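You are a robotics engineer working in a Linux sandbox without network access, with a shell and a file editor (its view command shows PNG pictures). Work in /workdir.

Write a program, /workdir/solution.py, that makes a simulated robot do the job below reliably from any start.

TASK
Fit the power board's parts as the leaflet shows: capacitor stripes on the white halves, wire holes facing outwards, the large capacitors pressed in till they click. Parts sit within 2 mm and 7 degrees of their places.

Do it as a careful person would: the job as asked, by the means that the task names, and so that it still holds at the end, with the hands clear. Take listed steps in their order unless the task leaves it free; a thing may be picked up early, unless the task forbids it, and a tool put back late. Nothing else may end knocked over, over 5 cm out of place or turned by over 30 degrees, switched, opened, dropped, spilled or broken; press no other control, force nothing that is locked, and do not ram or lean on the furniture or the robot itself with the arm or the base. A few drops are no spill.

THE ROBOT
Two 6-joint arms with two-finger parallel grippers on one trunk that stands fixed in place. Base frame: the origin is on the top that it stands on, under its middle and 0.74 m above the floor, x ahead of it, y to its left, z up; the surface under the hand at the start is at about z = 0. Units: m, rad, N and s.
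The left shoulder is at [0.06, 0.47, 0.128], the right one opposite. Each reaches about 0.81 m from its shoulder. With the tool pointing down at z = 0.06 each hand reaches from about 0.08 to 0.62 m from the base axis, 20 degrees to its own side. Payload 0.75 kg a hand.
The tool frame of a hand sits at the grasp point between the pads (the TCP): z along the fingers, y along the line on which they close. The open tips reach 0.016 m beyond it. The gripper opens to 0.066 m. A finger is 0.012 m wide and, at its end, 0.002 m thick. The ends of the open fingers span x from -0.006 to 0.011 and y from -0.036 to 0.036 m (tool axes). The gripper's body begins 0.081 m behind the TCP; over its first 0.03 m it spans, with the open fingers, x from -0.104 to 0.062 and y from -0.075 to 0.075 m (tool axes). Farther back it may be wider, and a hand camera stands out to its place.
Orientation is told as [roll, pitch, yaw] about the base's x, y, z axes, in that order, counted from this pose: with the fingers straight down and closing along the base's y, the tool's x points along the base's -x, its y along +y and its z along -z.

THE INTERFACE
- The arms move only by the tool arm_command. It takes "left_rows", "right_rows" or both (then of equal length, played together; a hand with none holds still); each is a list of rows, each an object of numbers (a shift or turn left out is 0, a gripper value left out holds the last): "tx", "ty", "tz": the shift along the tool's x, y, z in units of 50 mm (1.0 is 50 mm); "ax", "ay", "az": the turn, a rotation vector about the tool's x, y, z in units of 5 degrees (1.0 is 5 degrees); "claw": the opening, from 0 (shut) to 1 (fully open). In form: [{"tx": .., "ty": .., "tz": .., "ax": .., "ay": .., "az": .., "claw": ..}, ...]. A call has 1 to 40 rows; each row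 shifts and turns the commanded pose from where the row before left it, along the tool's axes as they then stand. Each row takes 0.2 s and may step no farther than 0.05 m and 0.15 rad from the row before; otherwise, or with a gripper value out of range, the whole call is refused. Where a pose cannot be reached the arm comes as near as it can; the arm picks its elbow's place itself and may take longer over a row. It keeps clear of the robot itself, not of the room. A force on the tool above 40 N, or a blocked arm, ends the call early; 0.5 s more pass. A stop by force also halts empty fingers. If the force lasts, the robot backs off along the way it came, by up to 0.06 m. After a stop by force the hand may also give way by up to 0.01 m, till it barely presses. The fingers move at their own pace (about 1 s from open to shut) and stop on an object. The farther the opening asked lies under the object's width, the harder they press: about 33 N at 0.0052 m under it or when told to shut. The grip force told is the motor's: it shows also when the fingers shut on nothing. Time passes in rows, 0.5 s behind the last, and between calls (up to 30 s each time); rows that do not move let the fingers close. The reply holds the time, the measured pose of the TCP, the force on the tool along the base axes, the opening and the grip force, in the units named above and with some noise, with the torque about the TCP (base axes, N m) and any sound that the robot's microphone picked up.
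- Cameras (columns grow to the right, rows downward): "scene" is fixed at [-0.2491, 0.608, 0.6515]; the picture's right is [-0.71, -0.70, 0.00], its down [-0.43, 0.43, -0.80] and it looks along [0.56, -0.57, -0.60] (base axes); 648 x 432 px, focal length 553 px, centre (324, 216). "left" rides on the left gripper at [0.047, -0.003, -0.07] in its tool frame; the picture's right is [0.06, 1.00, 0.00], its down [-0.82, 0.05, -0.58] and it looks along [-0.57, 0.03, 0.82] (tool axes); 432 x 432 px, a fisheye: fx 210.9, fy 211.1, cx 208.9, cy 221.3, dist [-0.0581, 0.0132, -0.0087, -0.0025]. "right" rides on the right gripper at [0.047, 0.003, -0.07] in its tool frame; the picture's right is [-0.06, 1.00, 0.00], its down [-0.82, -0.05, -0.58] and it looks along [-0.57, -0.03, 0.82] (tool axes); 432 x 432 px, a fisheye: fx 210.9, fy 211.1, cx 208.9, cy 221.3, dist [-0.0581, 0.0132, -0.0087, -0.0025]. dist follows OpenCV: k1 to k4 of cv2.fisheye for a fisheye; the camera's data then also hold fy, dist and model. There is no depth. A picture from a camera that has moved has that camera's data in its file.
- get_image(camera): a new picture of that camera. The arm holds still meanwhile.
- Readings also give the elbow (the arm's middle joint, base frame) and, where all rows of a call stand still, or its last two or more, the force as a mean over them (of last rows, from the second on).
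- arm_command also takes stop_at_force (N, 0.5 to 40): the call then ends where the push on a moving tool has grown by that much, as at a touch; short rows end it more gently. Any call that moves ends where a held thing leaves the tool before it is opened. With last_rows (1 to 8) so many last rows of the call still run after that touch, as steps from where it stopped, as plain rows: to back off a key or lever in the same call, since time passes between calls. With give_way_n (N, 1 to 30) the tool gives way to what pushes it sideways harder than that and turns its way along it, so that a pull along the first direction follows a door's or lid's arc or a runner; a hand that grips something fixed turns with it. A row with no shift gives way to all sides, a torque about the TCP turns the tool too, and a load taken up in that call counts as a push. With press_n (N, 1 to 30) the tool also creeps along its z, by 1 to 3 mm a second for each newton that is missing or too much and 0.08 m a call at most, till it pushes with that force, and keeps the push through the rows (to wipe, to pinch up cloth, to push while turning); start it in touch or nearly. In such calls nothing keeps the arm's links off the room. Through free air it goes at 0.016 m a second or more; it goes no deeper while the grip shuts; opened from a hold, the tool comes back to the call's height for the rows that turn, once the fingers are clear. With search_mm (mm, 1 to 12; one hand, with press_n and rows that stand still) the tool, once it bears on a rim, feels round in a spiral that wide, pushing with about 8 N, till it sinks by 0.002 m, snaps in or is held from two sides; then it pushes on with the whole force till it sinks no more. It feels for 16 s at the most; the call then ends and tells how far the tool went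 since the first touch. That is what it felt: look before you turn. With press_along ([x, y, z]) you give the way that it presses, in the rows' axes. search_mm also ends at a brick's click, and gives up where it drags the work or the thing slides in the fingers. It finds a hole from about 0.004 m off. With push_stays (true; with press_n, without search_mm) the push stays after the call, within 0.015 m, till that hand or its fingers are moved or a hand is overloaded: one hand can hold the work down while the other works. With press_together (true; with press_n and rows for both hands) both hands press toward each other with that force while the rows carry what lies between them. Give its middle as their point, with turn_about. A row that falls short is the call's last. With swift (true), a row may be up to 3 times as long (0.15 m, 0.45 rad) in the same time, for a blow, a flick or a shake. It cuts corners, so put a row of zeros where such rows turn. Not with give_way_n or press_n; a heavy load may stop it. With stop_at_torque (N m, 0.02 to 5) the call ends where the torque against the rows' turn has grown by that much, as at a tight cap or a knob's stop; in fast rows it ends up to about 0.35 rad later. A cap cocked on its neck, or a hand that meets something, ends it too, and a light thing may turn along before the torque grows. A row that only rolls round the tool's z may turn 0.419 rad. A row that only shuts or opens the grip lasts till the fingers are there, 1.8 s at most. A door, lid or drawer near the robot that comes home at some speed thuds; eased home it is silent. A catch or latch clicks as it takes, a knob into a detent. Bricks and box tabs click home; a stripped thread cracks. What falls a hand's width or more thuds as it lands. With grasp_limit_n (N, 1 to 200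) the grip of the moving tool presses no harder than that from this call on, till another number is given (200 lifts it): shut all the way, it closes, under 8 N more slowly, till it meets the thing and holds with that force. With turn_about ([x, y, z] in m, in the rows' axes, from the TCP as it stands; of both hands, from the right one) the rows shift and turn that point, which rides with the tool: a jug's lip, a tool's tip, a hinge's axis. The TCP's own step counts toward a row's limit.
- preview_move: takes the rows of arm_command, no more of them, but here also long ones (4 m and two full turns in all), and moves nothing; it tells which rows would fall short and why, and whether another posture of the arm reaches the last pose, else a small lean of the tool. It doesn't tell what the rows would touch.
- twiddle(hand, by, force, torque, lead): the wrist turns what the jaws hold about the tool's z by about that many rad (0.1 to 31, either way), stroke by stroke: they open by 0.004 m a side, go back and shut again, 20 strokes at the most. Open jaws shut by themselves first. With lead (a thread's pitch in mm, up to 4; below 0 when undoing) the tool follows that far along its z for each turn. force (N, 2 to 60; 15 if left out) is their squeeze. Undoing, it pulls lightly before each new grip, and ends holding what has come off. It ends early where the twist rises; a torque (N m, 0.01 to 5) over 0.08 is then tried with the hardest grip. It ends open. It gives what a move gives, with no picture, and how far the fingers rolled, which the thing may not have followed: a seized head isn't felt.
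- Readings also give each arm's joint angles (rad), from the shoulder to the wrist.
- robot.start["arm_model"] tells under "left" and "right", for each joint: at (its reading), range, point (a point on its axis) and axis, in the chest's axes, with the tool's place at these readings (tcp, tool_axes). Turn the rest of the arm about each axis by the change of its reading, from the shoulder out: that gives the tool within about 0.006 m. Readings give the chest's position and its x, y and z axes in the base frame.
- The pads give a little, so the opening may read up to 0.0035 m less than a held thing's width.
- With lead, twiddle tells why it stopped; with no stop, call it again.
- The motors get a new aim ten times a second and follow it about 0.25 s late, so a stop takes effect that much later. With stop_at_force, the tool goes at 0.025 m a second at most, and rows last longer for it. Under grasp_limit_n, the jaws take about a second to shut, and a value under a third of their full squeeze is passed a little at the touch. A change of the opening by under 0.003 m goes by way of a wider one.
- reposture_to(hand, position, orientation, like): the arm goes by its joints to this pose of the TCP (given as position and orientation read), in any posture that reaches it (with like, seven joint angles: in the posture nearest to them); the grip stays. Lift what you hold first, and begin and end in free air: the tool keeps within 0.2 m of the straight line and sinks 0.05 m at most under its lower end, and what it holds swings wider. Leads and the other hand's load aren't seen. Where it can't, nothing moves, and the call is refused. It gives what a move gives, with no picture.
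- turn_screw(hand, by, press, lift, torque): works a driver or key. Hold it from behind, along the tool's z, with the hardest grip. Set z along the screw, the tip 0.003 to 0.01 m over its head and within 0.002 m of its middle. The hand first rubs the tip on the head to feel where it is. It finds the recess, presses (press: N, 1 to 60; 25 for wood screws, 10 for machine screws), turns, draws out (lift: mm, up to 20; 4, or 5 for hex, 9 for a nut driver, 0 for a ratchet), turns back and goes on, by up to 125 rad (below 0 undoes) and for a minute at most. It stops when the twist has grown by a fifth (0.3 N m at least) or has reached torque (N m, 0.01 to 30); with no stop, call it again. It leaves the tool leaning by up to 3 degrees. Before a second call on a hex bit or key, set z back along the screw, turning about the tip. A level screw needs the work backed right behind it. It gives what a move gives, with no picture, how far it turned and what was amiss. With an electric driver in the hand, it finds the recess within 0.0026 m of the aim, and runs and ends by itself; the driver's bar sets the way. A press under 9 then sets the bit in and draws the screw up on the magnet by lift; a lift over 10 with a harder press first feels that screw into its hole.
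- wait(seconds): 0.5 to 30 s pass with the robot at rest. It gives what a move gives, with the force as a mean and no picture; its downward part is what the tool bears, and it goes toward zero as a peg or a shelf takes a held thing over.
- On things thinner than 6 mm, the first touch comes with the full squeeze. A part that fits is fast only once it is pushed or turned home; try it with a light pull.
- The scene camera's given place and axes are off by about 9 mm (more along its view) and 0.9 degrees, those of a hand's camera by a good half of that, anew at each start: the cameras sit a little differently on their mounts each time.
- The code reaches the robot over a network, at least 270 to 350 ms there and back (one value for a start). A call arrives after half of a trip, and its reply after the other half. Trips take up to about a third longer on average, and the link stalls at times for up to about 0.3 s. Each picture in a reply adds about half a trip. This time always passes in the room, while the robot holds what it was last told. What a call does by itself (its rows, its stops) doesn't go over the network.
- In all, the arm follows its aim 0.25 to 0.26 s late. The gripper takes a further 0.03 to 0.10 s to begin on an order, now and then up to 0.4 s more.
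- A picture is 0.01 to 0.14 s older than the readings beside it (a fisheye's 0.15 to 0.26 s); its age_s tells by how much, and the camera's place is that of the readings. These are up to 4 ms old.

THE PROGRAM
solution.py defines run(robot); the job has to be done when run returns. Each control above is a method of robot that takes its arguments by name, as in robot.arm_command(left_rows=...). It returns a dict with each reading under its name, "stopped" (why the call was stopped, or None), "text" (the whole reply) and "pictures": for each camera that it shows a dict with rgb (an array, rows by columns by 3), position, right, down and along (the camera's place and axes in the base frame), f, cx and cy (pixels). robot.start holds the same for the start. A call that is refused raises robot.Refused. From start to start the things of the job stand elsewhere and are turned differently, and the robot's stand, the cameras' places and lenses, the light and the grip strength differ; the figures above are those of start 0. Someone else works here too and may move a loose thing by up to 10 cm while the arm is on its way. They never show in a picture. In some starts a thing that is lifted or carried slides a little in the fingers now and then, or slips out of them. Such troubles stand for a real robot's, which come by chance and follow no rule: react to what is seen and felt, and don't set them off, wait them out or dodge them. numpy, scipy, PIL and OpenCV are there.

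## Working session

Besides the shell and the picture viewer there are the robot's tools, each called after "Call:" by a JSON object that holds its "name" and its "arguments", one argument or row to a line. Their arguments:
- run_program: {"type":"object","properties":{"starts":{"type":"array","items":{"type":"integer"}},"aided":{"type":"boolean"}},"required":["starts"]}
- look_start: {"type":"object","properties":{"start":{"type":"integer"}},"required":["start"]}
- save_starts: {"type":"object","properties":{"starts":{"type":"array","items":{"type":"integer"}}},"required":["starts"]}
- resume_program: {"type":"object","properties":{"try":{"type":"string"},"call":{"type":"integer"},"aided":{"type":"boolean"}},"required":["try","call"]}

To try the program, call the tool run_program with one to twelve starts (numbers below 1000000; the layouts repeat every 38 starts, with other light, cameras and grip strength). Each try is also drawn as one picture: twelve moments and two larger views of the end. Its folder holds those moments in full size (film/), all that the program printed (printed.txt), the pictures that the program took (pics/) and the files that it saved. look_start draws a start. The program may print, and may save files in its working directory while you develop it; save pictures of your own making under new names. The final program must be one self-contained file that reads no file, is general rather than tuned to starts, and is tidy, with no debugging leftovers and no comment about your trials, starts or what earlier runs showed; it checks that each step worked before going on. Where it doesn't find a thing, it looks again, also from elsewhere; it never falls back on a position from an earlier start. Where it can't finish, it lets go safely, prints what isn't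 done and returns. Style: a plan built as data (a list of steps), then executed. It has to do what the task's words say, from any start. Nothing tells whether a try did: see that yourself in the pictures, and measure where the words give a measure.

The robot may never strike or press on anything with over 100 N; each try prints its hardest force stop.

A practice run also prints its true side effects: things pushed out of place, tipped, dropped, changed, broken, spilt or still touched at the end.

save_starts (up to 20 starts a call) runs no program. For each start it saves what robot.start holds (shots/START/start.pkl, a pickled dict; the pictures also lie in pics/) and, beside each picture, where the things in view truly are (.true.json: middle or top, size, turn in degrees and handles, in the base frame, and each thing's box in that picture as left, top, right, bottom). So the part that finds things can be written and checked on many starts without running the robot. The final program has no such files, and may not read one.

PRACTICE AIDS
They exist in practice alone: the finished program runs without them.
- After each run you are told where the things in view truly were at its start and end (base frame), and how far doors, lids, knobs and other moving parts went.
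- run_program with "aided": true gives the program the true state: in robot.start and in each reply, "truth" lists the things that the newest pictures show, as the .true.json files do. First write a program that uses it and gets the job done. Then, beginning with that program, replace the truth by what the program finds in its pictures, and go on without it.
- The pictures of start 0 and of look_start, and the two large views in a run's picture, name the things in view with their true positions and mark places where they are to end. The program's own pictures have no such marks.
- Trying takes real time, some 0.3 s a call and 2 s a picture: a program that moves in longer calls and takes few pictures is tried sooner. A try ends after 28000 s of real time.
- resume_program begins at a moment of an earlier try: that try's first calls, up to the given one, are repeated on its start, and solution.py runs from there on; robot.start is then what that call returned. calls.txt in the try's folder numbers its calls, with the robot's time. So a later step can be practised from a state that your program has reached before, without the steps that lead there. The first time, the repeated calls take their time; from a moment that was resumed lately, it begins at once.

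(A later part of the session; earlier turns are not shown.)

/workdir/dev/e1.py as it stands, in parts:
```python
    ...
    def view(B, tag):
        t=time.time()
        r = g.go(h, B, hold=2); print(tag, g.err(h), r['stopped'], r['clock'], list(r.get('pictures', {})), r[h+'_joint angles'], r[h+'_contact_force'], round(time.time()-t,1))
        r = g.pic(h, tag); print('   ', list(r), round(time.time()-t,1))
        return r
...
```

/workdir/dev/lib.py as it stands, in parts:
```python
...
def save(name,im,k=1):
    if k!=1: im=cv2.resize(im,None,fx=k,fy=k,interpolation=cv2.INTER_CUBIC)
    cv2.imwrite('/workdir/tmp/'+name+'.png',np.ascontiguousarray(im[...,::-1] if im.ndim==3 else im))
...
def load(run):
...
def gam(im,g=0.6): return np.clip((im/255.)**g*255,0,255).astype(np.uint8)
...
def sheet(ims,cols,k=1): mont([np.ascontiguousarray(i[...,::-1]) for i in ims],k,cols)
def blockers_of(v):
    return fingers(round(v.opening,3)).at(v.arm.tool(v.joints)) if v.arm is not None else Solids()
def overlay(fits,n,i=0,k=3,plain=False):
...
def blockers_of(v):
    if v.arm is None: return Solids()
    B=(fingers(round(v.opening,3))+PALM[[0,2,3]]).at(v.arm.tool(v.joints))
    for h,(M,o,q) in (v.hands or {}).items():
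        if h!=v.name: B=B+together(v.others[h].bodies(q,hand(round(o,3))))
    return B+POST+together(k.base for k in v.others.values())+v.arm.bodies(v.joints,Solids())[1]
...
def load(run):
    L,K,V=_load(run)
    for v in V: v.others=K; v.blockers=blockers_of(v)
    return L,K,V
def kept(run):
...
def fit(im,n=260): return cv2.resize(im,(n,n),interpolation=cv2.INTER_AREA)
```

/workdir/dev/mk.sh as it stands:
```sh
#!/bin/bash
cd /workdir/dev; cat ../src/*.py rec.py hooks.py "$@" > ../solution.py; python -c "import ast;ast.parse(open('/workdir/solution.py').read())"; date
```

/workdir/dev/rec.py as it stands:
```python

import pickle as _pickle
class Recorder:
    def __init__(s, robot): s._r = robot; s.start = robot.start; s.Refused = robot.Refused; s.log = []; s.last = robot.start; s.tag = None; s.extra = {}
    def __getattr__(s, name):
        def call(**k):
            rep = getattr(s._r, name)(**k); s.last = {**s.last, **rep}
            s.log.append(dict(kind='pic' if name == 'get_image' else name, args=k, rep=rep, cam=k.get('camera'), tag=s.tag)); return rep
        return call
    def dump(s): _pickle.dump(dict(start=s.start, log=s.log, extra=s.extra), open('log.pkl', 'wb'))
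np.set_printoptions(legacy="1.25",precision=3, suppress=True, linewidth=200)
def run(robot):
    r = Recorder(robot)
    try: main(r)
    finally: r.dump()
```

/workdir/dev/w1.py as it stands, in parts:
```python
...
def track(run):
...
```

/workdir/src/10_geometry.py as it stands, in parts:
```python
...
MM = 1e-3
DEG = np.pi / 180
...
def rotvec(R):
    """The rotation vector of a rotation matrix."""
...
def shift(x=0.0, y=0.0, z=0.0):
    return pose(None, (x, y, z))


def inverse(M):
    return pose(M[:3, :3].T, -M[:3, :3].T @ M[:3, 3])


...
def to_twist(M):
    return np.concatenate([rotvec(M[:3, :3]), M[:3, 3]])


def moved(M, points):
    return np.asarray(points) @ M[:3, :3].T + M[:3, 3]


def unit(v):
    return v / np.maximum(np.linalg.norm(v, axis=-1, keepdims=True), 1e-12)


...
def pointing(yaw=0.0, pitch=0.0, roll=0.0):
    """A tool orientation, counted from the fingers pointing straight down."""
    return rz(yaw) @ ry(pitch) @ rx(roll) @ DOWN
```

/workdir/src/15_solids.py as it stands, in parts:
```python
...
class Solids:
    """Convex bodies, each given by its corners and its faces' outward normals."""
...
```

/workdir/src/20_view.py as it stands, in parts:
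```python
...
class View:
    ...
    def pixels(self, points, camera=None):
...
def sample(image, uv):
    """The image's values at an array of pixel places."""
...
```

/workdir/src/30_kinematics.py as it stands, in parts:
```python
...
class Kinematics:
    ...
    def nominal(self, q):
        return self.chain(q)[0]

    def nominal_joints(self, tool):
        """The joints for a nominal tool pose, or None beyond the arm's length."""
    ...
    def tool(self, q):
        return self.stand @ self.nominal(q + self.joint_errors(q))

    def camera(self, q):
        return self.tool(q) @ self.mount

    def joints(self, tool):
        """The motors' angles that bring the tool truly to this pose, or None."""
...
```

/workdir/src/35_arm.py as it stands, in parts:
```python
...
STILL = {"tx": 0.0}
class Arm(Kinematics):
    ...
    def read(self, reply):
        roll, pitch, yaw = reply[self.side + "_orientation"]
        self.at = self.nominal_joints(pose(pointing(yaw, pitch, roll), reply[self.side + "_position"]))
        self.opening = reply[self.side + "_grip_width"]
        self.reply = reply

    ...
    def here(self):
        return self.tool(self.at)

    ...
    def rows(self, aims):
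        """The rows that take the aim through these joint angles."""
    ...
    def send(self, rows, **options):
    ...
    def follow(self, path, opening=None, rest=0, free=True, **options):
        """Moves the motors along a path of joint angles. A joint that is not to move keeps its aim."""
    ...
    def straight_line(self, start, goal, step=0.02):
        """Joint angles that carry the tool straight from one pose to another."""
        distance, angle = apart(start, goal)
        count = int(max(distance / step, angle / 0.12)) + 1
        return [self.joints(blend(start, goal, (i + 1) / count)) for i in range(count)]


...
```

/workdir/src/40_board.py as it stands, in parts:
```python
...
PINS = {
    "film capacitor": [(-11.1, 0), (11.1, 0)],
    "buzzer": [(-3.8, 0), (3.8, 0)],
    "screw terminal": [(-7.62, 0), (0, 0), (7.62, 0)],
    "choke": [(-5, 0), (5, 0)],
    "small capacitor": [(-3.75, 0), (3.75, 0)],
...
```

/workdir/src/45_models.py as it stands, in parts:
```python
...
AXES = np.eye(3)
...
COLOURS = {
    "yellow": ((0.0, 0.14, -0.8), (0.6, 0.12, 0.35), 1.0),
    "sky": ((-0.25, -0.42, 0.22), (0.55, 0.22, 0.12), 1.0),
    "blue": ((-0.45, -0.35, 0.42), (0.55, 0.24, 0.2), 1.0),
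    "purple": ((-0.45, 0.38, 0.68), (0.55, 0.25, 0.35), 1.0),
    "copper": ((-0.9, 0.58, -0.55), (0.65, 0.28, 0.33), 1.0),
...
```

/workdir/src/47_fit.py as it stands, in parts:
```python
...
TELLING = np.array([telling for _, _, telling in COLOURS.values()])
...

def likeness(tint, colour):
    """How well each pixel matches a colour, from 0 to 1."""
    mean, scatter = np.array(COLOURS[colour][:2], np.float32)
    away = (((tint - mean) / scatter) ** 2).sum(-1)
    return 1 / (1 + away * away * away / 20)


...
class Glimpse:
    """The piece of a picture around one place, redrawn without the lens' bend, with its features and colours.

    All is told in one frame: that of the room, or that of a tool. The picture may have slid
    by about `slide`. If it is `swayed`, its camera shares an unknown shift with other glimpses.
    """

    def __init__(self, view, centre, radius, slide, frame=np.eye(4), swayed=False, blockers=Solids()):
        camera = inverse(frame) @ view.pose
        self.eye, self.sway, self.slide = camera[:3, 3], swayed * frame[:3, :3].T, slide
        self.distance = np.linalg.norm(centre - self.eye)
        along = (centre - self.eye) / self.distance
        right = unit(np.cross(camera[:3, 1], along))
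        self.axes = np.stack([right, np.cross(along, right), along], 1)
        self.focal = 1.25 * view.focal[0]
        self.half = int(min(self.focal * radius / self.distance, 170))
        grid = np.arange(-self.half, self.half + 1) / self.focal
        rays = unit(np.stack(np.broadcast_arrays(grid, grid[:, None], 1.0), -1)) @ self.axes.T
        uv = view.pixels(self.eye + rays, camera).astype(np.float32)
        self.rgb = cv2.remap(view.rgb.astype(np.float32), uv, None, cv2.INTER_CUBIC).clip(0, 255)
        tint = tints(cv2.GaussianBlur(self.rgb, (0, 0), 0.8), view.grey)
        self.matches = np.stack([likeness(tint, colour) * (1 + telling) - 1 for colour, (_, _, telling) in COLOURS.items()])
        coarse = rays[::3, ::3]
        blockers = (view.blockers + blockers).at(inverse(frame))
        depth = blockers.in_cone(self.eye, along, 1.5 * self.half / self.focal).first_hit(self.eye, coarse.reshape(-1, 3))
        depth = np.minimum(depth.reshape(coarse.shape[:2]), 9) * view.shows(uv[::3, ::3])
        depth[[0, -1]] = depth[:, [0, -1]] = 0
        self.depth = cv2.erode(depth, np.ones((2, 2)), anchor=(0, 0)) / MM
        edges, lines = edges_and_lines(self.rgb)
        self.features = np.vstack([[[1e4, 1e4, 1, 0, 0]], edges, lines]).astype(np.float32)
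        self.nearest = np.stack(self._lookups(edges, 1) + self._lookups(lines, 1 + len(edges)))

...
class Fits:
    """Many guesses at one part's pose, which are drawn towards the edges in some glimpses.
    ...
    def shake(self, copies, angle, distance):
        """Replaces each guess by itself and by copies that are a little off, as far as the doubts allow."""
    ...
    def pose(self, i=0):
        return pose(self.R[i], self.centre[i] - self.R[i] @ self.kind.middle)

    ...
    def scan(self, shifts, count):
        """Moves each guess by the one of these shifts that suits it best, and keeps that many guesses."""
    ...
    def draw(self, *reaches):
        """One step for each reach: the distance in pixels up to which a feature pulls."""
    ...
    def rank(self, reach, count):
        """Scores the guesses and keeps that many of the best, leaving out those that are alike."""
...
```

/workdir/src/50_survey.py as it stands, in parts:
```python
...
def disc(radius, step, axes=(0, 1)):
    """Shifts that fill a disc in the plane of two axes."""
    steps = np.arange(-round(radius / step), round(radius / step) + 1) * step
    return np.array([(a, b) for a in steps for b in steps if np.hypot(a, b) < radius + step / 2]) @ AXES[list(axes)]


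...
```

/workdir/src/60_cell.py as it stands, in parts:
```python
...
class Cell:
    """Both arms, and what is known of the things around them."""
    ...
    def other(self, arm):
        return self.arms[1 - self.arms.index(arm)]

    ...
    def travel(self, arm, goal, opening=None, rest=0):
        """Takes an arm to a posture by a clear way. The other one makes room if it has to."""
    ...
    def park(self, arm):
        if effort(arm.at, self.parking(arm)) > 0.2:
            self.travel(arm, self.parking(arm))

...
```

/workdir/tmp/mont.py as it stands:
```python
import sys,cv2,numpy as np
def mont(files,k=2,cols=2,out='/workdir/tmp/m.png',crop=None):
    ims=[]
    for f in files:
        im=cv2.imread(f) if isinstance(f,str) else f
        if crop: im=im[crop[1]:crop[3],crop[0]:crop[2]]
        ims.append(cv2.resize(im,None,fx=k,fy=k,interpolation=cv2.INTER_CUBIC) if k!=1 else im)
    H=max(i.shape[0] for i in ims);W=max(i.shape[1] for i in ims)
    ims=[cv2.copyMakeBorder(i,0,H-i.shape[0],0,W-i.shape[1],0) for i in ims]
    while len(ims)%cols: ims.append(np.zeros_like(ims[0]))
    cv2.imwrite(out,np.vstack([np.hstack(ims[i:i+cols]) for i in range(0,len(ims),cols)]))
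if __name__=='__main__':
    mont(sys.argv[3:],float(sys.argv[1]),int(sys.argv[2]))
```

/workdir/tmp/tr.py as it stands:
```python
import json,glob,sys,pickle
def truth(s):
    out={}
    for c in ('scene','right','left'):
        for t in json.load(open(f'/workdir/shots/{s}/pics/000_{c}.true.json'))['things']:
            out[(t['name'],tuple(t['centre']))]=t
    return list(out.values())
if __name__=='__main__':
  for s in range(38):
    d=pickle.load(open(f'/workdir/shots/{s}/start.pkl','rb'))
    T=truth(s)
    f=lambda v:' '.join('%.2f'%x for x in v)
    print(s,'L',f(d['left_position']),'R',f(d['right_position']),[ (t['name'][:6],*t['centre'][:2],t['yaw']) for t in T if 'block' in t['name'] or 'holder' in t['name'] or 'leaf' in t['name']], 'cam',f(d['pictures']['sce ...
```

```bash
cd /workdir/dev; cat > w9.py <<'EOF'
exec(open('w1.py').read().split("if __name__")[0])
def jac(k,q):
    M=k.nominal(q); return np.stack([np.r_[(k.nominal(q+d)[:3,3]-M[:3,3]),rotvec(k.nominal(q+d)[:3,:3]@M[:3,:3].T)]/1e-6 for d in np.eye(6)*1e-6],1)
np.set_printoptions(formatter={'float':lambda x:'%6.2f'%x})
for run in ('015_start4','015_start5','009_start0','010_start0','011_start0'):
    try: L,K,T=track(run)
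    except Exception as e: print(run,e); continue
    n=0
    for t in T:
        if t['kind']=='press': break
        if t['kind']!='cmd' or t['rep']['stopped'] or t['a1'] is None: continue
        k=K[t['h']]; d=t['a1']-t['q1']
        w=np.r_[t['rep'][t['h']+'_contact_force'],t['rep'][t['h']+'_wrist_torque']]
        if abs(d).max()>0.04 and n<7 and t['rep']['clock']>100: n+=1; print(run,'%.0f'%t['rep']['clock'],d*1e2,-jac(k,t['q1']).T@w,w)
EOF
python w9.py; grep -n "press\|snap" /workdir/runs/01[0-2]*/printed.txt | cut -c1-220 | head -20
```

```text
009_start0 'args'
011_start0 292 [ -0.40  -4.14  -0.98  -0.25   0.65  -0.46] [  0.03  -1.43  -0.92  -0.05   0.07  -0.03] [ -0.20  -0.30  -3.40   0.14  -0.06  -0.03]
011_start0 293 [ -0.38  -4.08  -0.89  -0.33   0.61  -0.08] [ -0.23  -0.90   0.24  -0.11   0.53  -0.02] [  1.20   2.80  -2.20  -0.05   0.04  -0.02]
011_start0 295 [ -0.29  -4.04  -0.89  -0.39   0.64   0.52] [ -0.08  -0.61   0.34  -0.02   0.50   0.03] [  1.40   2.30  -1.60  -0.02   0.03   0.03]
011_start0 298 [  0.09  -4.11   0.29  -0.17   0.10   0.06] [  0.35  -0.23   2.23   0.13   1.61   0.00] [  5.60   7.00  -1.30  -0.11   0.13   0.00]
011_start0 307 [  0.13  -4.01  -0.91  -0.45   0.19   0.20] [  0.37  -1.48  -0.22   0.12   0.49   0.00] [  2.10   1.70  -3.50   0.00   0.03   0.00]
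011_start0 317 [  0.05  -4.13   0.59  -0.11  -0.26  -0.23] [  0.21  -0.32   1.67   0.08   1.40  -0.00] [  4.10   5.40  -1.70   0.06  -0.01   0.00]
011_start0 325 [ -0.67  -4.01  -1.21   0.13   0.69  -0.44] [  0.34  -1.58  -0.91   0.19   0.15   0.03] [  0.70  -0.40  -3.80   0.10  -0.12   0.03]
/workdir/runs/011_start0/printed.txt:54:   press 4 [-46.57  84.74 -28.4   -1.5    3.68  15.03] [1.0, -2.5, 1.8] [0.357, 0.437, 0.017] 0 []
```

```bash
cd /workdir/dev; cat > x3.py <<'EOF'
def jac(k,q):
    M=k.nominal(q); return np.stack([np.r_[(k.nominal(q+d)[:3,3]-M[:3,3]),rotvec(k.nominal(q+d)[:3,:3]@M[:3,:3].T)]/1e-6 for d in np.eye(6)*1e-6],1)
def main(r):
    c = Cell(r); KP = np.array([43, 265, 227, 10.4, 37, 10.4])
    c.fixtures = Solids()
    for a, spots in ((c.arms[0], [(0.13, 0.12, 0), (0.14, 0.2, 25)]), (c.arms[1], [(0.12, -0.07, 0)])):
        c.park(c.other(a))
        for x, y, lean in spots:
            T = pose(pointing(roll=-lean * DEG), (x, y, 0.016))
            c.travel(a, a.joints(shift(z=0.06) @ T), 0.0)
            a.follow(a.straight_line(a.here(), shift(z=-0.002) @ T, 0.004), rest=1, stop_at_force=4) 
            a.follow([a.at + [0, 0.008, 0, 0, 0, 0]], rest=1, free=False)
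            base, M = a.aim.copy(), a.here(); print(a.side, M[:3, 3], a.reply['stopped'])
            for F in (0, 5, 10, 15, 20, 25, 15, 0):
                a.send(a.rows([base + jac(a, a.at).T @ [0, 0, -F, 0, 0, 0] / KP]) + [STILL] * 2)
                w = np.r_[a.reply[a.side + '_contact_force'], a.reply[a.side + '_wrist_torque']]
                print(' ', F, w, (to_twist(a.here() @ inverse(M))[:3] / DEG).round(1), ((a.here() - M)[:3, 3] / MM).round(1), ((a.aim - a.at) * 1e3).round(), a.reply['stopped'])
            a.follow(a.straight_line(a.here(), shift(z=0.06) @ T), free=False)
        c.park(a)
EOF
./mk.sh x3.py
```

```text
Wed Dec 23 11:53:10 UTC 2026
```

Call:
{"name": "run_program", "arguments": {
  "starts": [0],
  "aided": true
}}

```text
start 0: the program ran to its end; ended at 77 s after 45 calls; force stops 1, the hardest at 43 N; side effects: none; picture: runs/021_start0/film.png
truly, at the start (base frame, m): buzzer middle [0.272, -0.169, 0.01], turned -128.0 degrees; film capacitor middle [0.078, 0.265, 0.006], turned -108.0 degrees; screw terminal middle [0.495, 0.408, 0.006], turned -89.0 degrees; screw terminal middle [0.423, 0.254, 0.019], turned 36.0 degrees; choke middle [0.164, 0.006, 0.014], turned 80.0 degrees; small capacitor middle [0.404, -0.099, 0.008], turned 71.0 degrees; small capacitor middle [0.472, 0.095, 0.008], turned -31.0 degrees; power relay middle [0.428, -0.093, 0.016], turned -129.0 degrees; power relay middle [0.401, 0.047, 0.016], turned 122.0 degrees; power relay middle [0.485, 0.291, 0.016], turned 133.0 degrees; transformer middle [0.344, 0.443, 0.017], turned 58.0 degrees; heat sink middle [0.167, -0.287, 0.022], turned 161.0 degrees; large capacitor middle [0.312, 0.257, 0.03], turned 82.0 degrees; large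 capacitor middle [0.209, 0.181, 0.029], turned 27.0 degrees; power board holder middle [0.275, -0.02, 0.014], turned -90.0 degrees; wide parts block middle [0.332, 0.258, 0.006], turned -90.0 degrees
truly, at the end (base frame, m): buzzer middle [0.272, -0.169, 0.01], turned -128.0 degrees; film capacitor middle [0.078, 0.265, 0.006], turned -108.0 degrees; screw terminal middle [0.495, 0.408, 0.006], turned -89.0 degrees; screw terminal middle [0.423, 0.254, 0.019], turned 36.0 degrees; choke middle [0.164, 0.006, 0.014], turned 80.0 degrees; small capacitor middle [0.404, -0.099, 0.008], turned 71.0 degrees; small capacitor middle [0.472, 0.095, 0.008], turned -31.0 degrees; power relay middle [0.428, -0.093, 0.016], turned -129.0 degrees; power relay middle [0.401, 0.047, 0.016], turned 122.0 degrees; power relay middle [0.485, 0.291, 0.016], turned 133.0 degrees; transformer middle [0.344, 0.443, 0.017], turned 58.0 degrees; heat sink middle [0.167, -0.287, 0.022], turned 161.0 degrees; large capacitor middle [0.312, 0.257, 0.03], turned 82.0 degrees; large capacitor middle [0.209, 0.181, 0.029], turned 27.0 degrees; spacer middle [0.293, -0.363, 0.025], turned -90.0 degrees; spacer middle [0.235, -0.363, 0.025], turned -90.0 degrees
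 16.2  -0.09  0.07 -0.07] [-0.   0.1  0. ] [ 0.  0. -0.] [ 2. 14.  6. -4. -1.  2.] None
  10 [-1.    3.1  23.7  -0.09  0.14 -0.05] [-0.   0.1 -0.1] [ 0.   0.  -0.1] [ 2. 21. 11. -5. -1.  4.] None
  15 [-0.3   0.4  27.4  -0.03  0.18 -0.03] [ 0.   0.  -0.1] [-0.1  0.  -0.1] [ 0. 28. 16. -3. -0.  1.] None
  20 [-0.1   1.   35.4  -0.02  0.28 -0.05] [ 0.  -0.1 -0.1] [-0.1  0.  -0.1] [-1. 34. 20.  0.  0. -2.] None
  25 [-0.1   1.    6.2  -0.03 -0.01  0.  ] [ 0.1 -0.2 -0.1] [0.1 0.9 0.4] [-1.  0. -1.  2.  1. -3.] None
  15 [ 0.7  -1.4  30.7   0.18  0.16 -0.06] [ 0.1  0.  -0.1] [0.1 0.8 0.2] [ 1. 29. 14. -1. -3.  1.] None
  0 [-0.1   3.5  16.4   0.2   0.13 -0.02] [ 0.4  0.1 -0.1] [0.1 0.7 0.3] [ 1.  6.  4. -2. -9.  3.] None
left [0.14  0.203 0.02 ] None
  0 [-1.4   2.3  10.   -0.06 -0.01 -0.03] [0.1 0.  0.1] [ 0. -0.  0.] [ 2.  9.  0. -6. -2.  4.] None
  5 [ 0.7   0.6  15.6  -0.07  0.24  0.04] [0.2 0.  0.3] [ 0.   0.3 -0.2] [ -0.  14.   6.  -6.   7. -12.] None
  10 [ 0.   -2.   16.6  -0.23 -0.04  0.06] [ 0.3 -0.1 -0.1] [ 0.   0.4 -0.3] [  1.  18.  13. -15.  10.  -4.] None
  15 [ 0.1  -3.   19.3  -0.35  0.02  0.13] [ 0.3 -0.2 -0.3] [-0.   0.3 -0.3] [  1.  24.  19. -28.  19.   3.] None
  20 [ 2.9  -6.2  25.1  -0.27  0.23  0.12] [ 0.4 -0.2 -0.3] [-0.1  0.3 -0.3] [ -0.  29.  26. -31.  24.  -5.] None
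  25 [  2.5  -12.3   25.9   -0.48   0.07   0.25] [ 0.6 -0.4 -0.3] [-0.1  0.4 -0.3] [ -5.  34.  33. -18.  31. -29.] None
  15 [-0.9   1.   27.8  -0.27  0.1   0.06] [ 0.5 -0.3 -0.4] [-0.2  0.3 -0.3] [ -2.  23.  21. -10.  17. -13.] None
  0 [-1.2   4.2  12.6  -0.07 -0.02 -0.02] [ 0.3 -0.1 -0.2] [-0.1  0.2  0.3] [ 1. 10.  2.  4. -6. -2.] None
right [ 0.119 -0.07   0.016] None
  0 [-0.4  -2.    9.4  -0.04 -0.02 -0.02] [0. 0. 0.] [0. 0. 0.] [ 0.  4.  0.  0. -0.  0.] None
  5 [ 0.5   1.2  17.4  -0.14  0.08 -0.01] [0. 0. 0.] [0. 0. 0.] [ 0. 11.  5. -1. -0.  0.] None
  10 [ 0.   -2.8  19.1   0.16 -0.1   0.06] [0. 0. 0.] [0. 0. 0.] [ 0. 19. 11. -1. -1.  0.] None
  15 [-0.3   1.1  23.9   0.03 -0.05 -0.01] [-0.  0.  0.] [-0.1 -0.  -0.1] [ 0. 26. 16. -2. -1.  0.] None
  20 [-0.2  -3.3  27.4   0.19 -0.04 -0.05] [-0.  0.  0.] [-0.1 -0.  -0.1] [ 0. 34. 21. -2. -1.  0.] None
  25 [-0.7  -2.5  37.6   0.1  -0.01 -0.01] [-0.1  0.   0. ] [-0.1 -0.  -0.1] [-0. 41. 28. -3. -4. -0.] None
  15 [-0.4  -2.3  25.8   0.13 -0.06  0.  ] [-0.1 -0.1  0. ] [-0.1  0.  -0.1] [-1. 25. 17.  1. -3. -3.] None
  0 [-1.   -3.8   9.6   0.08 -0.03 -0.03] [-0.1 -0.1  0. ] [-0. -0.  0.] [-1.  3.  2.  3. -2. -2.] None
```

```bash
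cd /workdir/dev; cat > b1.py <<'EOF'
from lib import *
L,K,V=load('018_start25'); B=L['extra']['board']
print([(i,v.name,v.tag,round(v.read['clock'])) for i,v in enumerate(V)][:24])
near=[v for v in V[40:] if v.arm is not None and v.opening<0.04 and abs(moved(inverse(B),v.arm.tool(v.joints)[:3,3])[:2]/[0.1,0.065]).max()<1 and v.tag!='after' and v.arm.tool(v.joints)[2,3]<0.08]
print(len(near))
def ortho(v,s=2):
    xs,ys=np.arange(-110,110,1/s),np.arange(-75,75,1/s); P=np.stack([*np.meshgrid(xs,-ys),np.zeros((len(ys),len(xs)))],-1)*MM
    return sample(v.rgb,v.pixels(moved(B,P)))
ims=[near[3].rgb,near[-3].rgb,near[-1].rgb]
top=np.hstack(ims); bot=np.hstack([ortho(v) for v in (V[1],near[-3],near[-1])])[:,:top.shape[1]]
save('m',gam(np.vstack([top,bot]),0.8))
EOF
python b1.py
```

```text
[(0, 'scene', None, 5), (1, 'left', None, 9), (2, 'left', None, 17), (3, 'left', None, 21), (4, 'left', None, 26), (5, 'left', None, 31), (6, 'left', None, 35), (7, 'left', None, 38), (8, 'left', None, 50), (9, 'right', None, 63), (10, 'right', None, 71), (11, 'right', None, 75), (12, 'right', None, 79), (13, 'right', None, 84), (14, 'right', None, 88), (15, 'right', None, 91), (16, 'right', None, 103), (17, 'left', None, 116), (18, 'left', None, 119), (19, 'left', None, 121), (20, 'left', None, 125), (21, 'left', None, 127), (22, 'left', None, 130), (23, 'left', None, 132)]
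12
```

View /workdir/tmp/m.png

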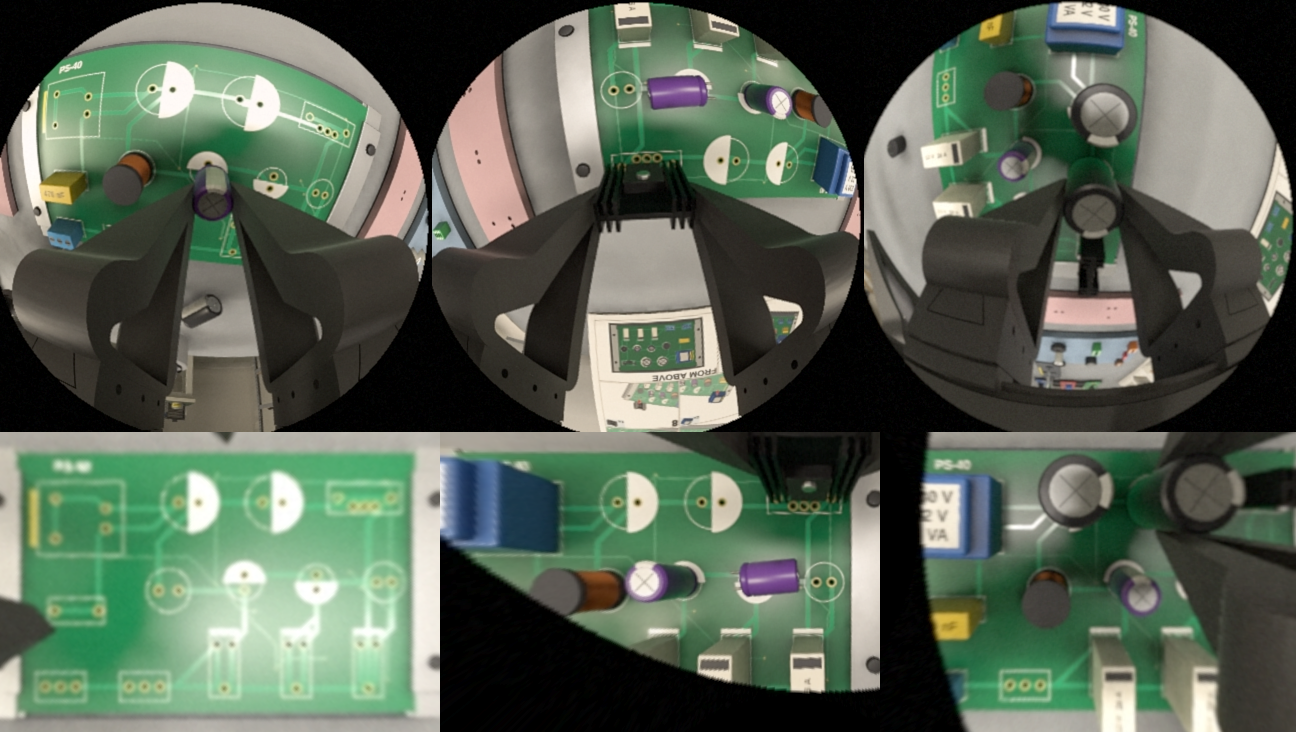

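```bash
cd /workdir/dev; cat w4.py; cat > w10.py <<'EOF'
from lib import *
# true in-hand centre (tool frame) at each picture, per hold
for run in ('018_start25','018_start21'):
    L,K,V=load(run); prev={}
    for v in V:
        if v.arm is None or not v.truth: continue
        for h in K:
            o=v.read[h+'_grip_width']
            if v.read[h+'_grip_force']<8 or o<0.005: prev.pop(h,None) and print(); continue
            r,p,y=v.read[h+'_orientation']; T=K[h].tool(K[h].nominal_joints(pose(pointing(y,p,r),v.read[h+'_position'])))
            t=min([t for t in v.truth if t['name'] in PINS],key=lambda t:np.linalg.norm(t['centre']-T[:3,3]),default=None)
            if t is None or np.linalg.norm(t['centre']-T[:3,3])>0.04: continue
            c=moved(inverse(T),t['centre'])/MM
            if h not in prev: print('%.0f'%v.read['clock'],h[0],t['name'][:8],end=' '); prev[h]=1
            print('%s%.0f,%.0f'%('*'*(v.name==h),c[0],c[2]),end=' ')
EOF
python w10.py | cut -c1-150
```

```text
exec(open('lib.py').read())
np.set_printoptions(formatter={'float':lambda x:'%5.1f'%x})
L,K,V=load(sys.argv[1]); 
lo,hi=float(sys.argv[2]),float(sys.argv[3])
for v in V:
    c=v.read['clock']
    if not lo<c<hi: continue
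    for h in SIDE:
        if v.read[h+'_grip_force']>8 and v.read[h+'_grip_width']>0.004:
            r,p,y=v.read[h+'_orientation']; T=K[h].tool(K[h].nominal_joints(pose(pointing(y,p,r),v.read[h+'_position'])))
            ts=[t for t in v.truth or [] if t['name'] in KINDS and np.linalg.norm(np.array(t['centre'])-T[:3,3])<0.04]
            for t in ts: print('%5.0f'%c,v.name[0],h[0],t['name'][:12],moved(inverse(T),np.array(t['centre'])-[0.003,-0.001,0.001])*1e3,'tooltilt %3.0f'%(tilt_of(T)/DEG),t['yaw'],t.get('tilt'),'grip %.0f %.1f'%(v.read[h+'_grip_force'],v.read[h+'_grip_width']*1e3))
233 l film cap *9,12 9,12 6,12 3,12 6,12 6,14 
287 r film cap *6,13 6,13 3,12 1,12 5,12 *5,14 
380 r buzzer *5,10 5,10 1,11 1,11 4,11 5,13 424 l buzzer *6,11 
6,11 2,11 5,11 9,11 5,10 
491 r buzzer *4,15 4,15 1,15 -1,15 4,14 1,13 549 l buzzer *9,11 
9,11 7,12 4,12 7,12 
600 l screw te *8,12 7,12 4,12 2,12 5,12 7,12 
652 r screw te *4,17 4,17 0,17 2,19 6,19 *4,23 
753 r choke *6,7 6,7 3,8 4,7 6,7 *5,9 
838 l small ca *11,8 11,9 8,8 5,8 9,9 10,9 
882 r small ca *6,18 6,18 2,18 3,18 7,17 *6,19 
960 l small ca *2,11 2,11 -1,11 2,11 4,11 -0,12 
1003 r small ca *5,15 5,15 1,15 3,16 6,15 *6,17 
1092 l power re *6,12 6,12 3,12 1,12 4,12 *6,11 
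1175 l power re *8,13 8,13 5,14 2,14 5,14 *3,15 
1271 r power re *7,11 7,11 3,12 2,12 5,11 *3,14 
1354 l transfor *6,9 6,9 3,9 2,12 6,12 *4,11 
1455 r heat sin *7,16 7,16 4,17 3,17 6,16 *2,18 
1532 l large ca *16,9 16,9 13,8 15,8 19,9 18,8 
1574 r large ca *7,4 7,4 3,4 1,4 4,3 *4,5 
1668 r large ca *17,2 17,2 14,2 13,2 16,3 13,3 1720 l large ca *5,15 
5,15 1,15 4,14 7,15 *3,14 
237 l film cap *3,14 3,14 4,14 8,14 6,14 8,14 
286 r film cap *3,13 3,13 8,14 3,14 -1,14 *6,16 
380 r buzzer *-4,14 -4,14 0,14 -5,14 -8,14 
438 l screw te *5,14 5,14 7,15 3,14 1,14 7,13 
492 r screw te *2,14 2,14 6,14 2,14 -2,14 *5,17 
577 l screw te *4,15 4,15 6,15 4,15 1,14 7,15 
621 r screw te *3,11 3,12 6,11 3,11 -1,11 *6,14 
717 r choke *-0,8 -0,8 3,7 8,7 4,8 *6,10 
816 l small ca *5,12 5,12 8,13 11,13 9,12 12,12 
854 r small ca *-0,16 -0,16 4,16 8,15 4,16 *2,18 
938 l small ca *8,16 8,16 10,16 6,16 4,15 9,16 
991 r small ca *5,17 5,17 8,19 4,17 1,17 *2,21 
1098 l power re *-2,4 -1,4 1,4 4,4 2,4 3,3 
1169 r power re *3,10 3,10 7,10 3,11 -2,11 *-0,14 
1253 r power re *5,12 5,12 9,12 5,12 1,12 *3,15 
1354 l transfor *10,11 10,10 13,11 10,11 7,11 *7,5 
1448 r heat sin *12,7 12,7 16,8 20,8 15,8 15,7 1496 l heat sin *0,11 
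0,11 3,11 6,11 4,11 2,11 
1552 r heat sin *9,6 9,6 14,7 17,6 12,7 11,7 1599 l heat sin *1,12 
-0,12 3,11 6,12 4,12 2,12 
1651 r heat sin *10,7 11,6 15,6 18,7 13,6 *13,6 14,7 13,7 
1704 r large ca *-1,22 -1,22 4,23 0,22 -5,22 *1,25 
1787 r large ca *1,4 1,4 5,5 9,4 4,4 
```

```bash
cd /workdir/dev; cat > t1.py <<'EOF'
from lib import *
def own_fit(kind, view, frame, guess):
    centre = moved(guess, kind.middle)
    g = Glimpse(view, centre, kind.radius + 0.014, 0.05 * MM, frame)
    f = Fits(kind, [g], guess[:3, :3], centre, [0.015, 0.08, 0.015, 0.004, 0.0005, 0.004]).shake(8, 0.05, 0.003)
    f.scan(disc(0.005, 0.001, (0, 2)), 8).draw(3, 2).shake(4, 0.03, 0.0015).draw(2, 1.5, 1.2, 1, 0.8).rank(1, 1)
    return f
ims=[]
for run in ('018_start25','018_start21'):
    L,K,V,kp=kept(run)
    for what,t,name,make in kp:
        if what!='held': continue
        f=make(); v0=f.glimpses[0].view; kind=f.kind; P=f.pose()
        nxt=[v for v in V if v.call>f.glimpses[-1].view.call][:1]
        if not nxt or nxt[0].name!=v0.name or abs(nxt[0].opening-v0.opening)>0.002: continue
        v1=nxt[0]; E=K[v0.name]; out=[]
        for v in (v0,v1):
            v.pose=E.camera(v.joints); v.blockers=blockers_of(v); g=own_fit(kind,v,E.tool(v.joints),P); out.append(g)
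        d=lambda a,b:np.r_[(a.centre[0]-b.centre[0])/MM,rotvec(a.R[0]@b.R[0].T)/DEG].round(1)
        print('%4.0f %-10s'%(t,name[:10]),'%.2f %.2f'%(out[0].share[0],out[1].share[0]),d(out[0],f),d(out[1],out[0]))
        if run[-2:]=='25': ims+=[fit(overlay(g,0),160) for g in out]
sheet(ims,8)
EOF
python t1.py
```

```text
 287 film capac 0.24 0.46 [-0.2 -0.2  0.3 -0.3  0.   0.5] [ 0.6  0.1 -0.7  0.5 -0.4 -0.6]
 652 screw term 0.28 0.66 [-0.8  0.   1.2 -0.4 -1.8  0.1] [ 2.4  0.   1.5  0.7  2.7 -0.5]
 753 choke      0.66 0.67 [-0.1  0.1  0.2  0.1  0.3 -0. ] [-0.3  0.1 -0.5  0.1  0.   0. ]
 882 small capa 0.33 -0.34 [-0.8  0.4  1.5 -0.   1.   0.1] [-1.7 -0.4  2.2  0.9 -2.1  0.3]
1003 small capa 0.35 -0.35 [-1.   0.   1.5  0.1  0.9 -0.1] [-1.  -0.1  0.6  0.1 -2.8  0.1]
1092 power rela 0.52 -0.45 [-0.1  0.1  0.2  0.  -0.   0.2] [-0.  -0.1  0.2  0.1  0.5 -0.4]
1175 power rela 0.44 -0.27 [-0.1 -0.1 -0.   0.   0.3  0.7] [ 1.5 -0.3  2.3 -0.3 -0.5 -0.3]
1271 power rela 0.48 0.48 [ 0.1  0.1 -0.2  0.4 -0.   0.5] [ 0.5  0.1 -0.2 -0.3 -1.6 -0.4]
1354 transforme 0.65 0.61 [-0.4 -0.   0.2  0.1 -0.9 -0.1] [ 2.3  0.   3.1 -0.1 -1.9 -0.3]
1455 heat sink  0.39 0.03 [ 0.   0.  -0.1  0.1  0.  -0. ] [ 0.1  0.   0.1 -0.4  0.   0.1]
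1574 large capa 0.49 0.28 [-0.8  0.2  1.1  0.3  1.6  0.4] [ 0.4  0.  -0.4 -0.2 -1.  -0.3]
1720 large capa 0.52 -0.11 [-0.1 -0.1  0.3  0.2  0.4  0.4] [-1.4  0.2  1.   0.2 -1.1 -0.4]
 286 film capac 0.45 0.43 [ 0.5  0.2 -1.9 -0.2  0.5  0.3] [ 1.1 -0.   0.3 -0.2  1.1  0.7]
 492 screw term 0.49 0.54 [ 0.9  0.1 -1.9  0.  -0.9 -0.2] [ 2.   0.1 -1.6 -0.1  4.6 -1. ]
 621 screw term 0.48 0.54 [ 0.4  0.  -0.9 -0.  -1.2  0.1] [ 0.7  0.  -1.   0.1  0.2 -1.6]
 717 choke      0.60 0.49 [-0.1  0.1  0.1  0.4 -0.1  0. ] [-0.6  0.3  0.5 -0.4 -1.7 -0. ]
 854 small capa 0.13 -0.46 [-1.5  0.4  2.3  0.1  2.5 -0. ] [ 2.1  0.1 -3.4 -0.2 -4.2  0.1]
 991 small capa 0.20 -0.36 [-0.2  0.3  0.6  0.1 -0.1 -0. ] [-1.6 -0.2  2.7  0.3  0.8 -0.1]
1169 power rela 0.66 0.28 [ 0.3  0.2 -0.3  0.2  0.  -0.1] [ 0.6  0.2 -0.6 -0.6 -1.3  0.2]
1253 power rela 0.25 -0.32 [ 0.3  0.2 -0.4 -0.4 -0.6  0. ] [ 0.6  0.1 -0.1  0.7  1.9 -0. ]
1354 transforme 0.54 0.22 [-0.2  0.  -0.1 -0.4  0.1 -0.1] [-0.2 -0.  -0.4  0.6  2.2 -0.1]
1651 heat sink  0.52 0.46 [ 0.1  0.1 -0.1 -0.1  0.5 -0.1] [-0.2 -0.1 -0.   0.5  0.   0.4]
1704 large capa 0.46 0.47 [-0.2  0.3  0.5  0.   0.3  0. ] [-0.5  0.2  1.  -0.7  0.2 -0.1]
```

View /workdir/tmp/m.png

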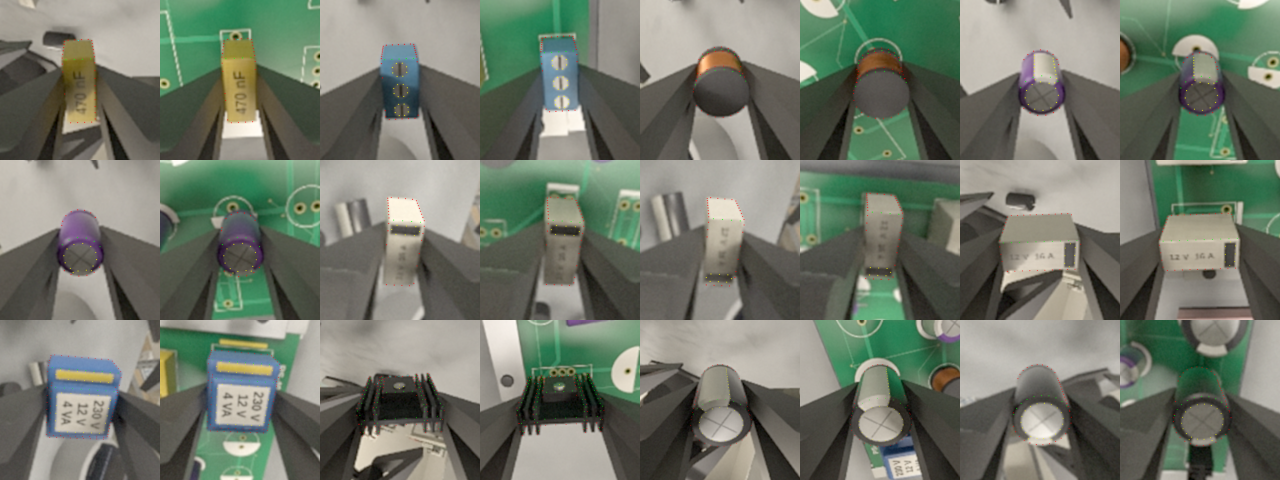

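```bash
cd /workdir; python - <<'EOF'
import re
p='src/47_fit.py'; s=open(p).read()
s=s.replace('''def likeness(tint, colour):
    """How well each pixel matches a colour, from 0 to 1."""
    mean, scatter = np.array(COLOURS[colour][:2], np.float32)
    away = (((tint - mean) / scatter) ** 2).sum(-1)''','''def likeness(tint, colour, lenience=1):
    """How well each pixel matches a colour, from 0 to 1."""
    mean, scatter = np.array(COLOURS[colour][:2], np.float32)
    away = (((tint - mean) / (scatter * lenience)) ** 2).sum(-1)''')
s=s.replace('''    by about `slide`. If it is `swayed`, its camera shares an unknown shift with other glimpses.
    """

    def __init__(self, view, centre, radius, slide, frame=np.eye(4), swayed=False, blockers=Solids()):''','''    by about `slide`. If it is `swayed`, its camera shares an unknown shift with other glimpses.
    Colours need `lenience` where the hand shades them or the board tints them.
    """

    def __init__(self, view, centre, radius, slide, frame=np.eye(4), swayed=False, blockers=Solids(), lenience=1):''')
s=s.replace('''        self.matches = np.stack([likeness(tint, colour) * (1 + telling) - 1 for colour, (_, _, telling) in COLOURS.items()])''','''        self.matches = np.stack([likeness(tint, colour, lenience) * (1 + telling) - 1
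                                 for colour, telling in zip(COLOURS, TELLING.tolist())])''')
open(p,'w').write(s)
EOF
cd dev; cat > t1.py <<'EOF'
from lib import *
def own_fit(kind, view, frame, guess, len_):
    centre = moved(guess, kind.middle)
    g = Glimpse(view, centre, kind.radius + 0.014, 0.05 * MM, frame, lenience=len_)
    across = unit(np.cross(g.axes[:, 2], AXES[1])); steps = np.arange(-6, 6.1, 0.25) * MM
    f = Fits(kind, [g], [guess[:3, :3]] * len(steps), centre + steps[:, None] * across, 1.0).rank(1.2, 1)
    f0 = Fits(kind, [g], guess[:3, :3], centre, 1.0).rank(1.2, 1)
    return (f.centre[0] - centre) @ across / MM, f.share[0], f0.share[0]
for run in ('018_start25','018_start21'):
    L,K,V,kp=kept(run)
    for what,t,name,make in kp:
        if what!='held': continue
        f=make(); v0=f.glimpses[0].view; kind=f.kind; P=f.pose()
        nxt=[v for v in V if v.call>f.glimpses[-1].view.call][:1]
        if not nxt or nxt[0].name!=v0.name or abs(nxt[0].opening-v0.opening)>0.002: continue
        v1=nxt[0]; E=K[v0.name]; out=[]
        for len_ in (2,3):
          for v in (v0,v1):
            v.pose=E.camera(v.joints); v.blockers=blockers_of(v); out.append('%5.2f %5.2f %5.2f'%own_fit(kind,v,E.tool(v.joints),P,len_))
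        print('%4.0f %-10s'%(t,name[:10]),' | '.join(out))
EOF
python t1.py
```

```text
 287 film capac  0.00  0.81  0.81 |  0.00  0.85  0.85 |  0.00  0.86  0.86 | -0.25  0.86  0.86
 652 screw term  0.00  0.61  0.61 | -2.50  0.68  0.28 |  0.00  0.65  0.65 | -2.50  0.71  0.33
 753 choke       0.00  0.74  0.74 |  0.50  0.70  0.47 |  0.00  0.75  0.75 |  0.50  0.71  0.51
 882 small capa  0.00  0.54  0.54 |  0.00  0.33  0.33 |  0.00  0.58  0.58 |  0.00  0.48  0.48
1003 small capa  0.25  0.68  0.66 |  0.25  0.42  0.40 |  0.25  0.72  0.70 |  0.25  0.60  0.58
1092 power rela  0.00  0.76  0.76 |  0.00  0.47  0.47 |  0.00  0.76  0.76 |  0.00  0.58  0.58
1175 power rela  0.00  0.66  0.66 | -2.25  0.28 -0.06 |  0.00  0.67  0.67 | -2.25  0.38  0.09
1271 power rela  0.00  0.70  0.70 | -0.25  0.64  0.61 |  0.00  0.70  0.70 | -0.25  0.65  0.62
1354 transforme  0.25  0.71  0.70 | -3.75  0.58  0.09 |  0.25  0.72  0.70 | -3.75  0.60  0.19
1455 heat sink   0.25  0.47  0.47 |  0.00  0.38  0.38 |  0.25  0.47  0.47 |  0.00  0.46  0.46
1574 large capa  0.00  0.62  0.62 |  0.00  0.48  0.48 |  0.00  0.62  0.62 |  0.00  0.52  0.52
1720 large capa  0.00  0.70  0.70 |  0.25  0.27  0.19 |  0.00  0.71  0.71 |  0.25  0.41  0.33
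 286 film capac  0.25  0.79  0.78 | -0.25  0.76  0.76 |  0.25  0.80  0.79 | -0.25  0.78  0.78
 492 screw term  0.00  0.64  0.64 |  0.00  0.61  0.61 |  0.00  0.64  0.64 |  0.00  0.62  0.62
 621 screw term  0.00  0.65  0.65 | -0.25  0.62  0.62 |  0.00  0.65  0.65 | -0.25  0.62  0.62
 717 choke       0.00  0.70  0.70 |  0.00  0.56  0.56 |  0.00  0.70  0.70 |  0.00  0.58  0.58
 854 small capa  0.00  0.40  0.40 |  0.00  0.14  0.14 |  0.00  0.44  0.44 |  0.00  0.33  0.33
 991 small capa  0.00  0.64  0.64 | -0.25  0.34  0.33 |  0.00  0.67  0.67 | -0.25  0.47  0.47
1169 power rela  0.00  0.71  0.71 | -0.25  0.57  0.56 |  0.00  0.71  0.71 | -0.25  0.59  0.57
1253 power rela -0.25  0.59  0.57 | -0.25  0.46  0.38 | -0.25  0.60  0.59 | -0.25  0.55  0.47
1354 transforme  0.25  0.73  0.58 |  1.00  0.56  0.33 |  0.25  0.75  0.61 |  1.00  0.62  0.46
1651 heat sink   0.00  0.58  0.58 |  0.00  0.53  0.53 |  0.00  0.58  0.58 |  0.00  0.53  0.53
1704 large capa  0.00  0.64  0.64 |  0.00  0.56  0.56 |  0.00  0.65  0.65 |  0.00  0.64  0.64
```

```bash
cd /workdir/dev; cat > t2.py <<'EOF'
from lib import *
ims=[]
for run in ('018_start25','018_start21'):
    L,K,V,kp=kept(run)
    for what,t,name,make in kp:
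        if what=='held' and name=='heat sink' and (run[-1]=='5' or t<1560):
            f=make(); ims+=[fit(gam(overlay(f,n,plain=True)[20:-20,20:-20],0.7),256) for n in range(5)]
sheet(ims[:15],5)
EOF
python t2.py
```

```text
(no output)
```

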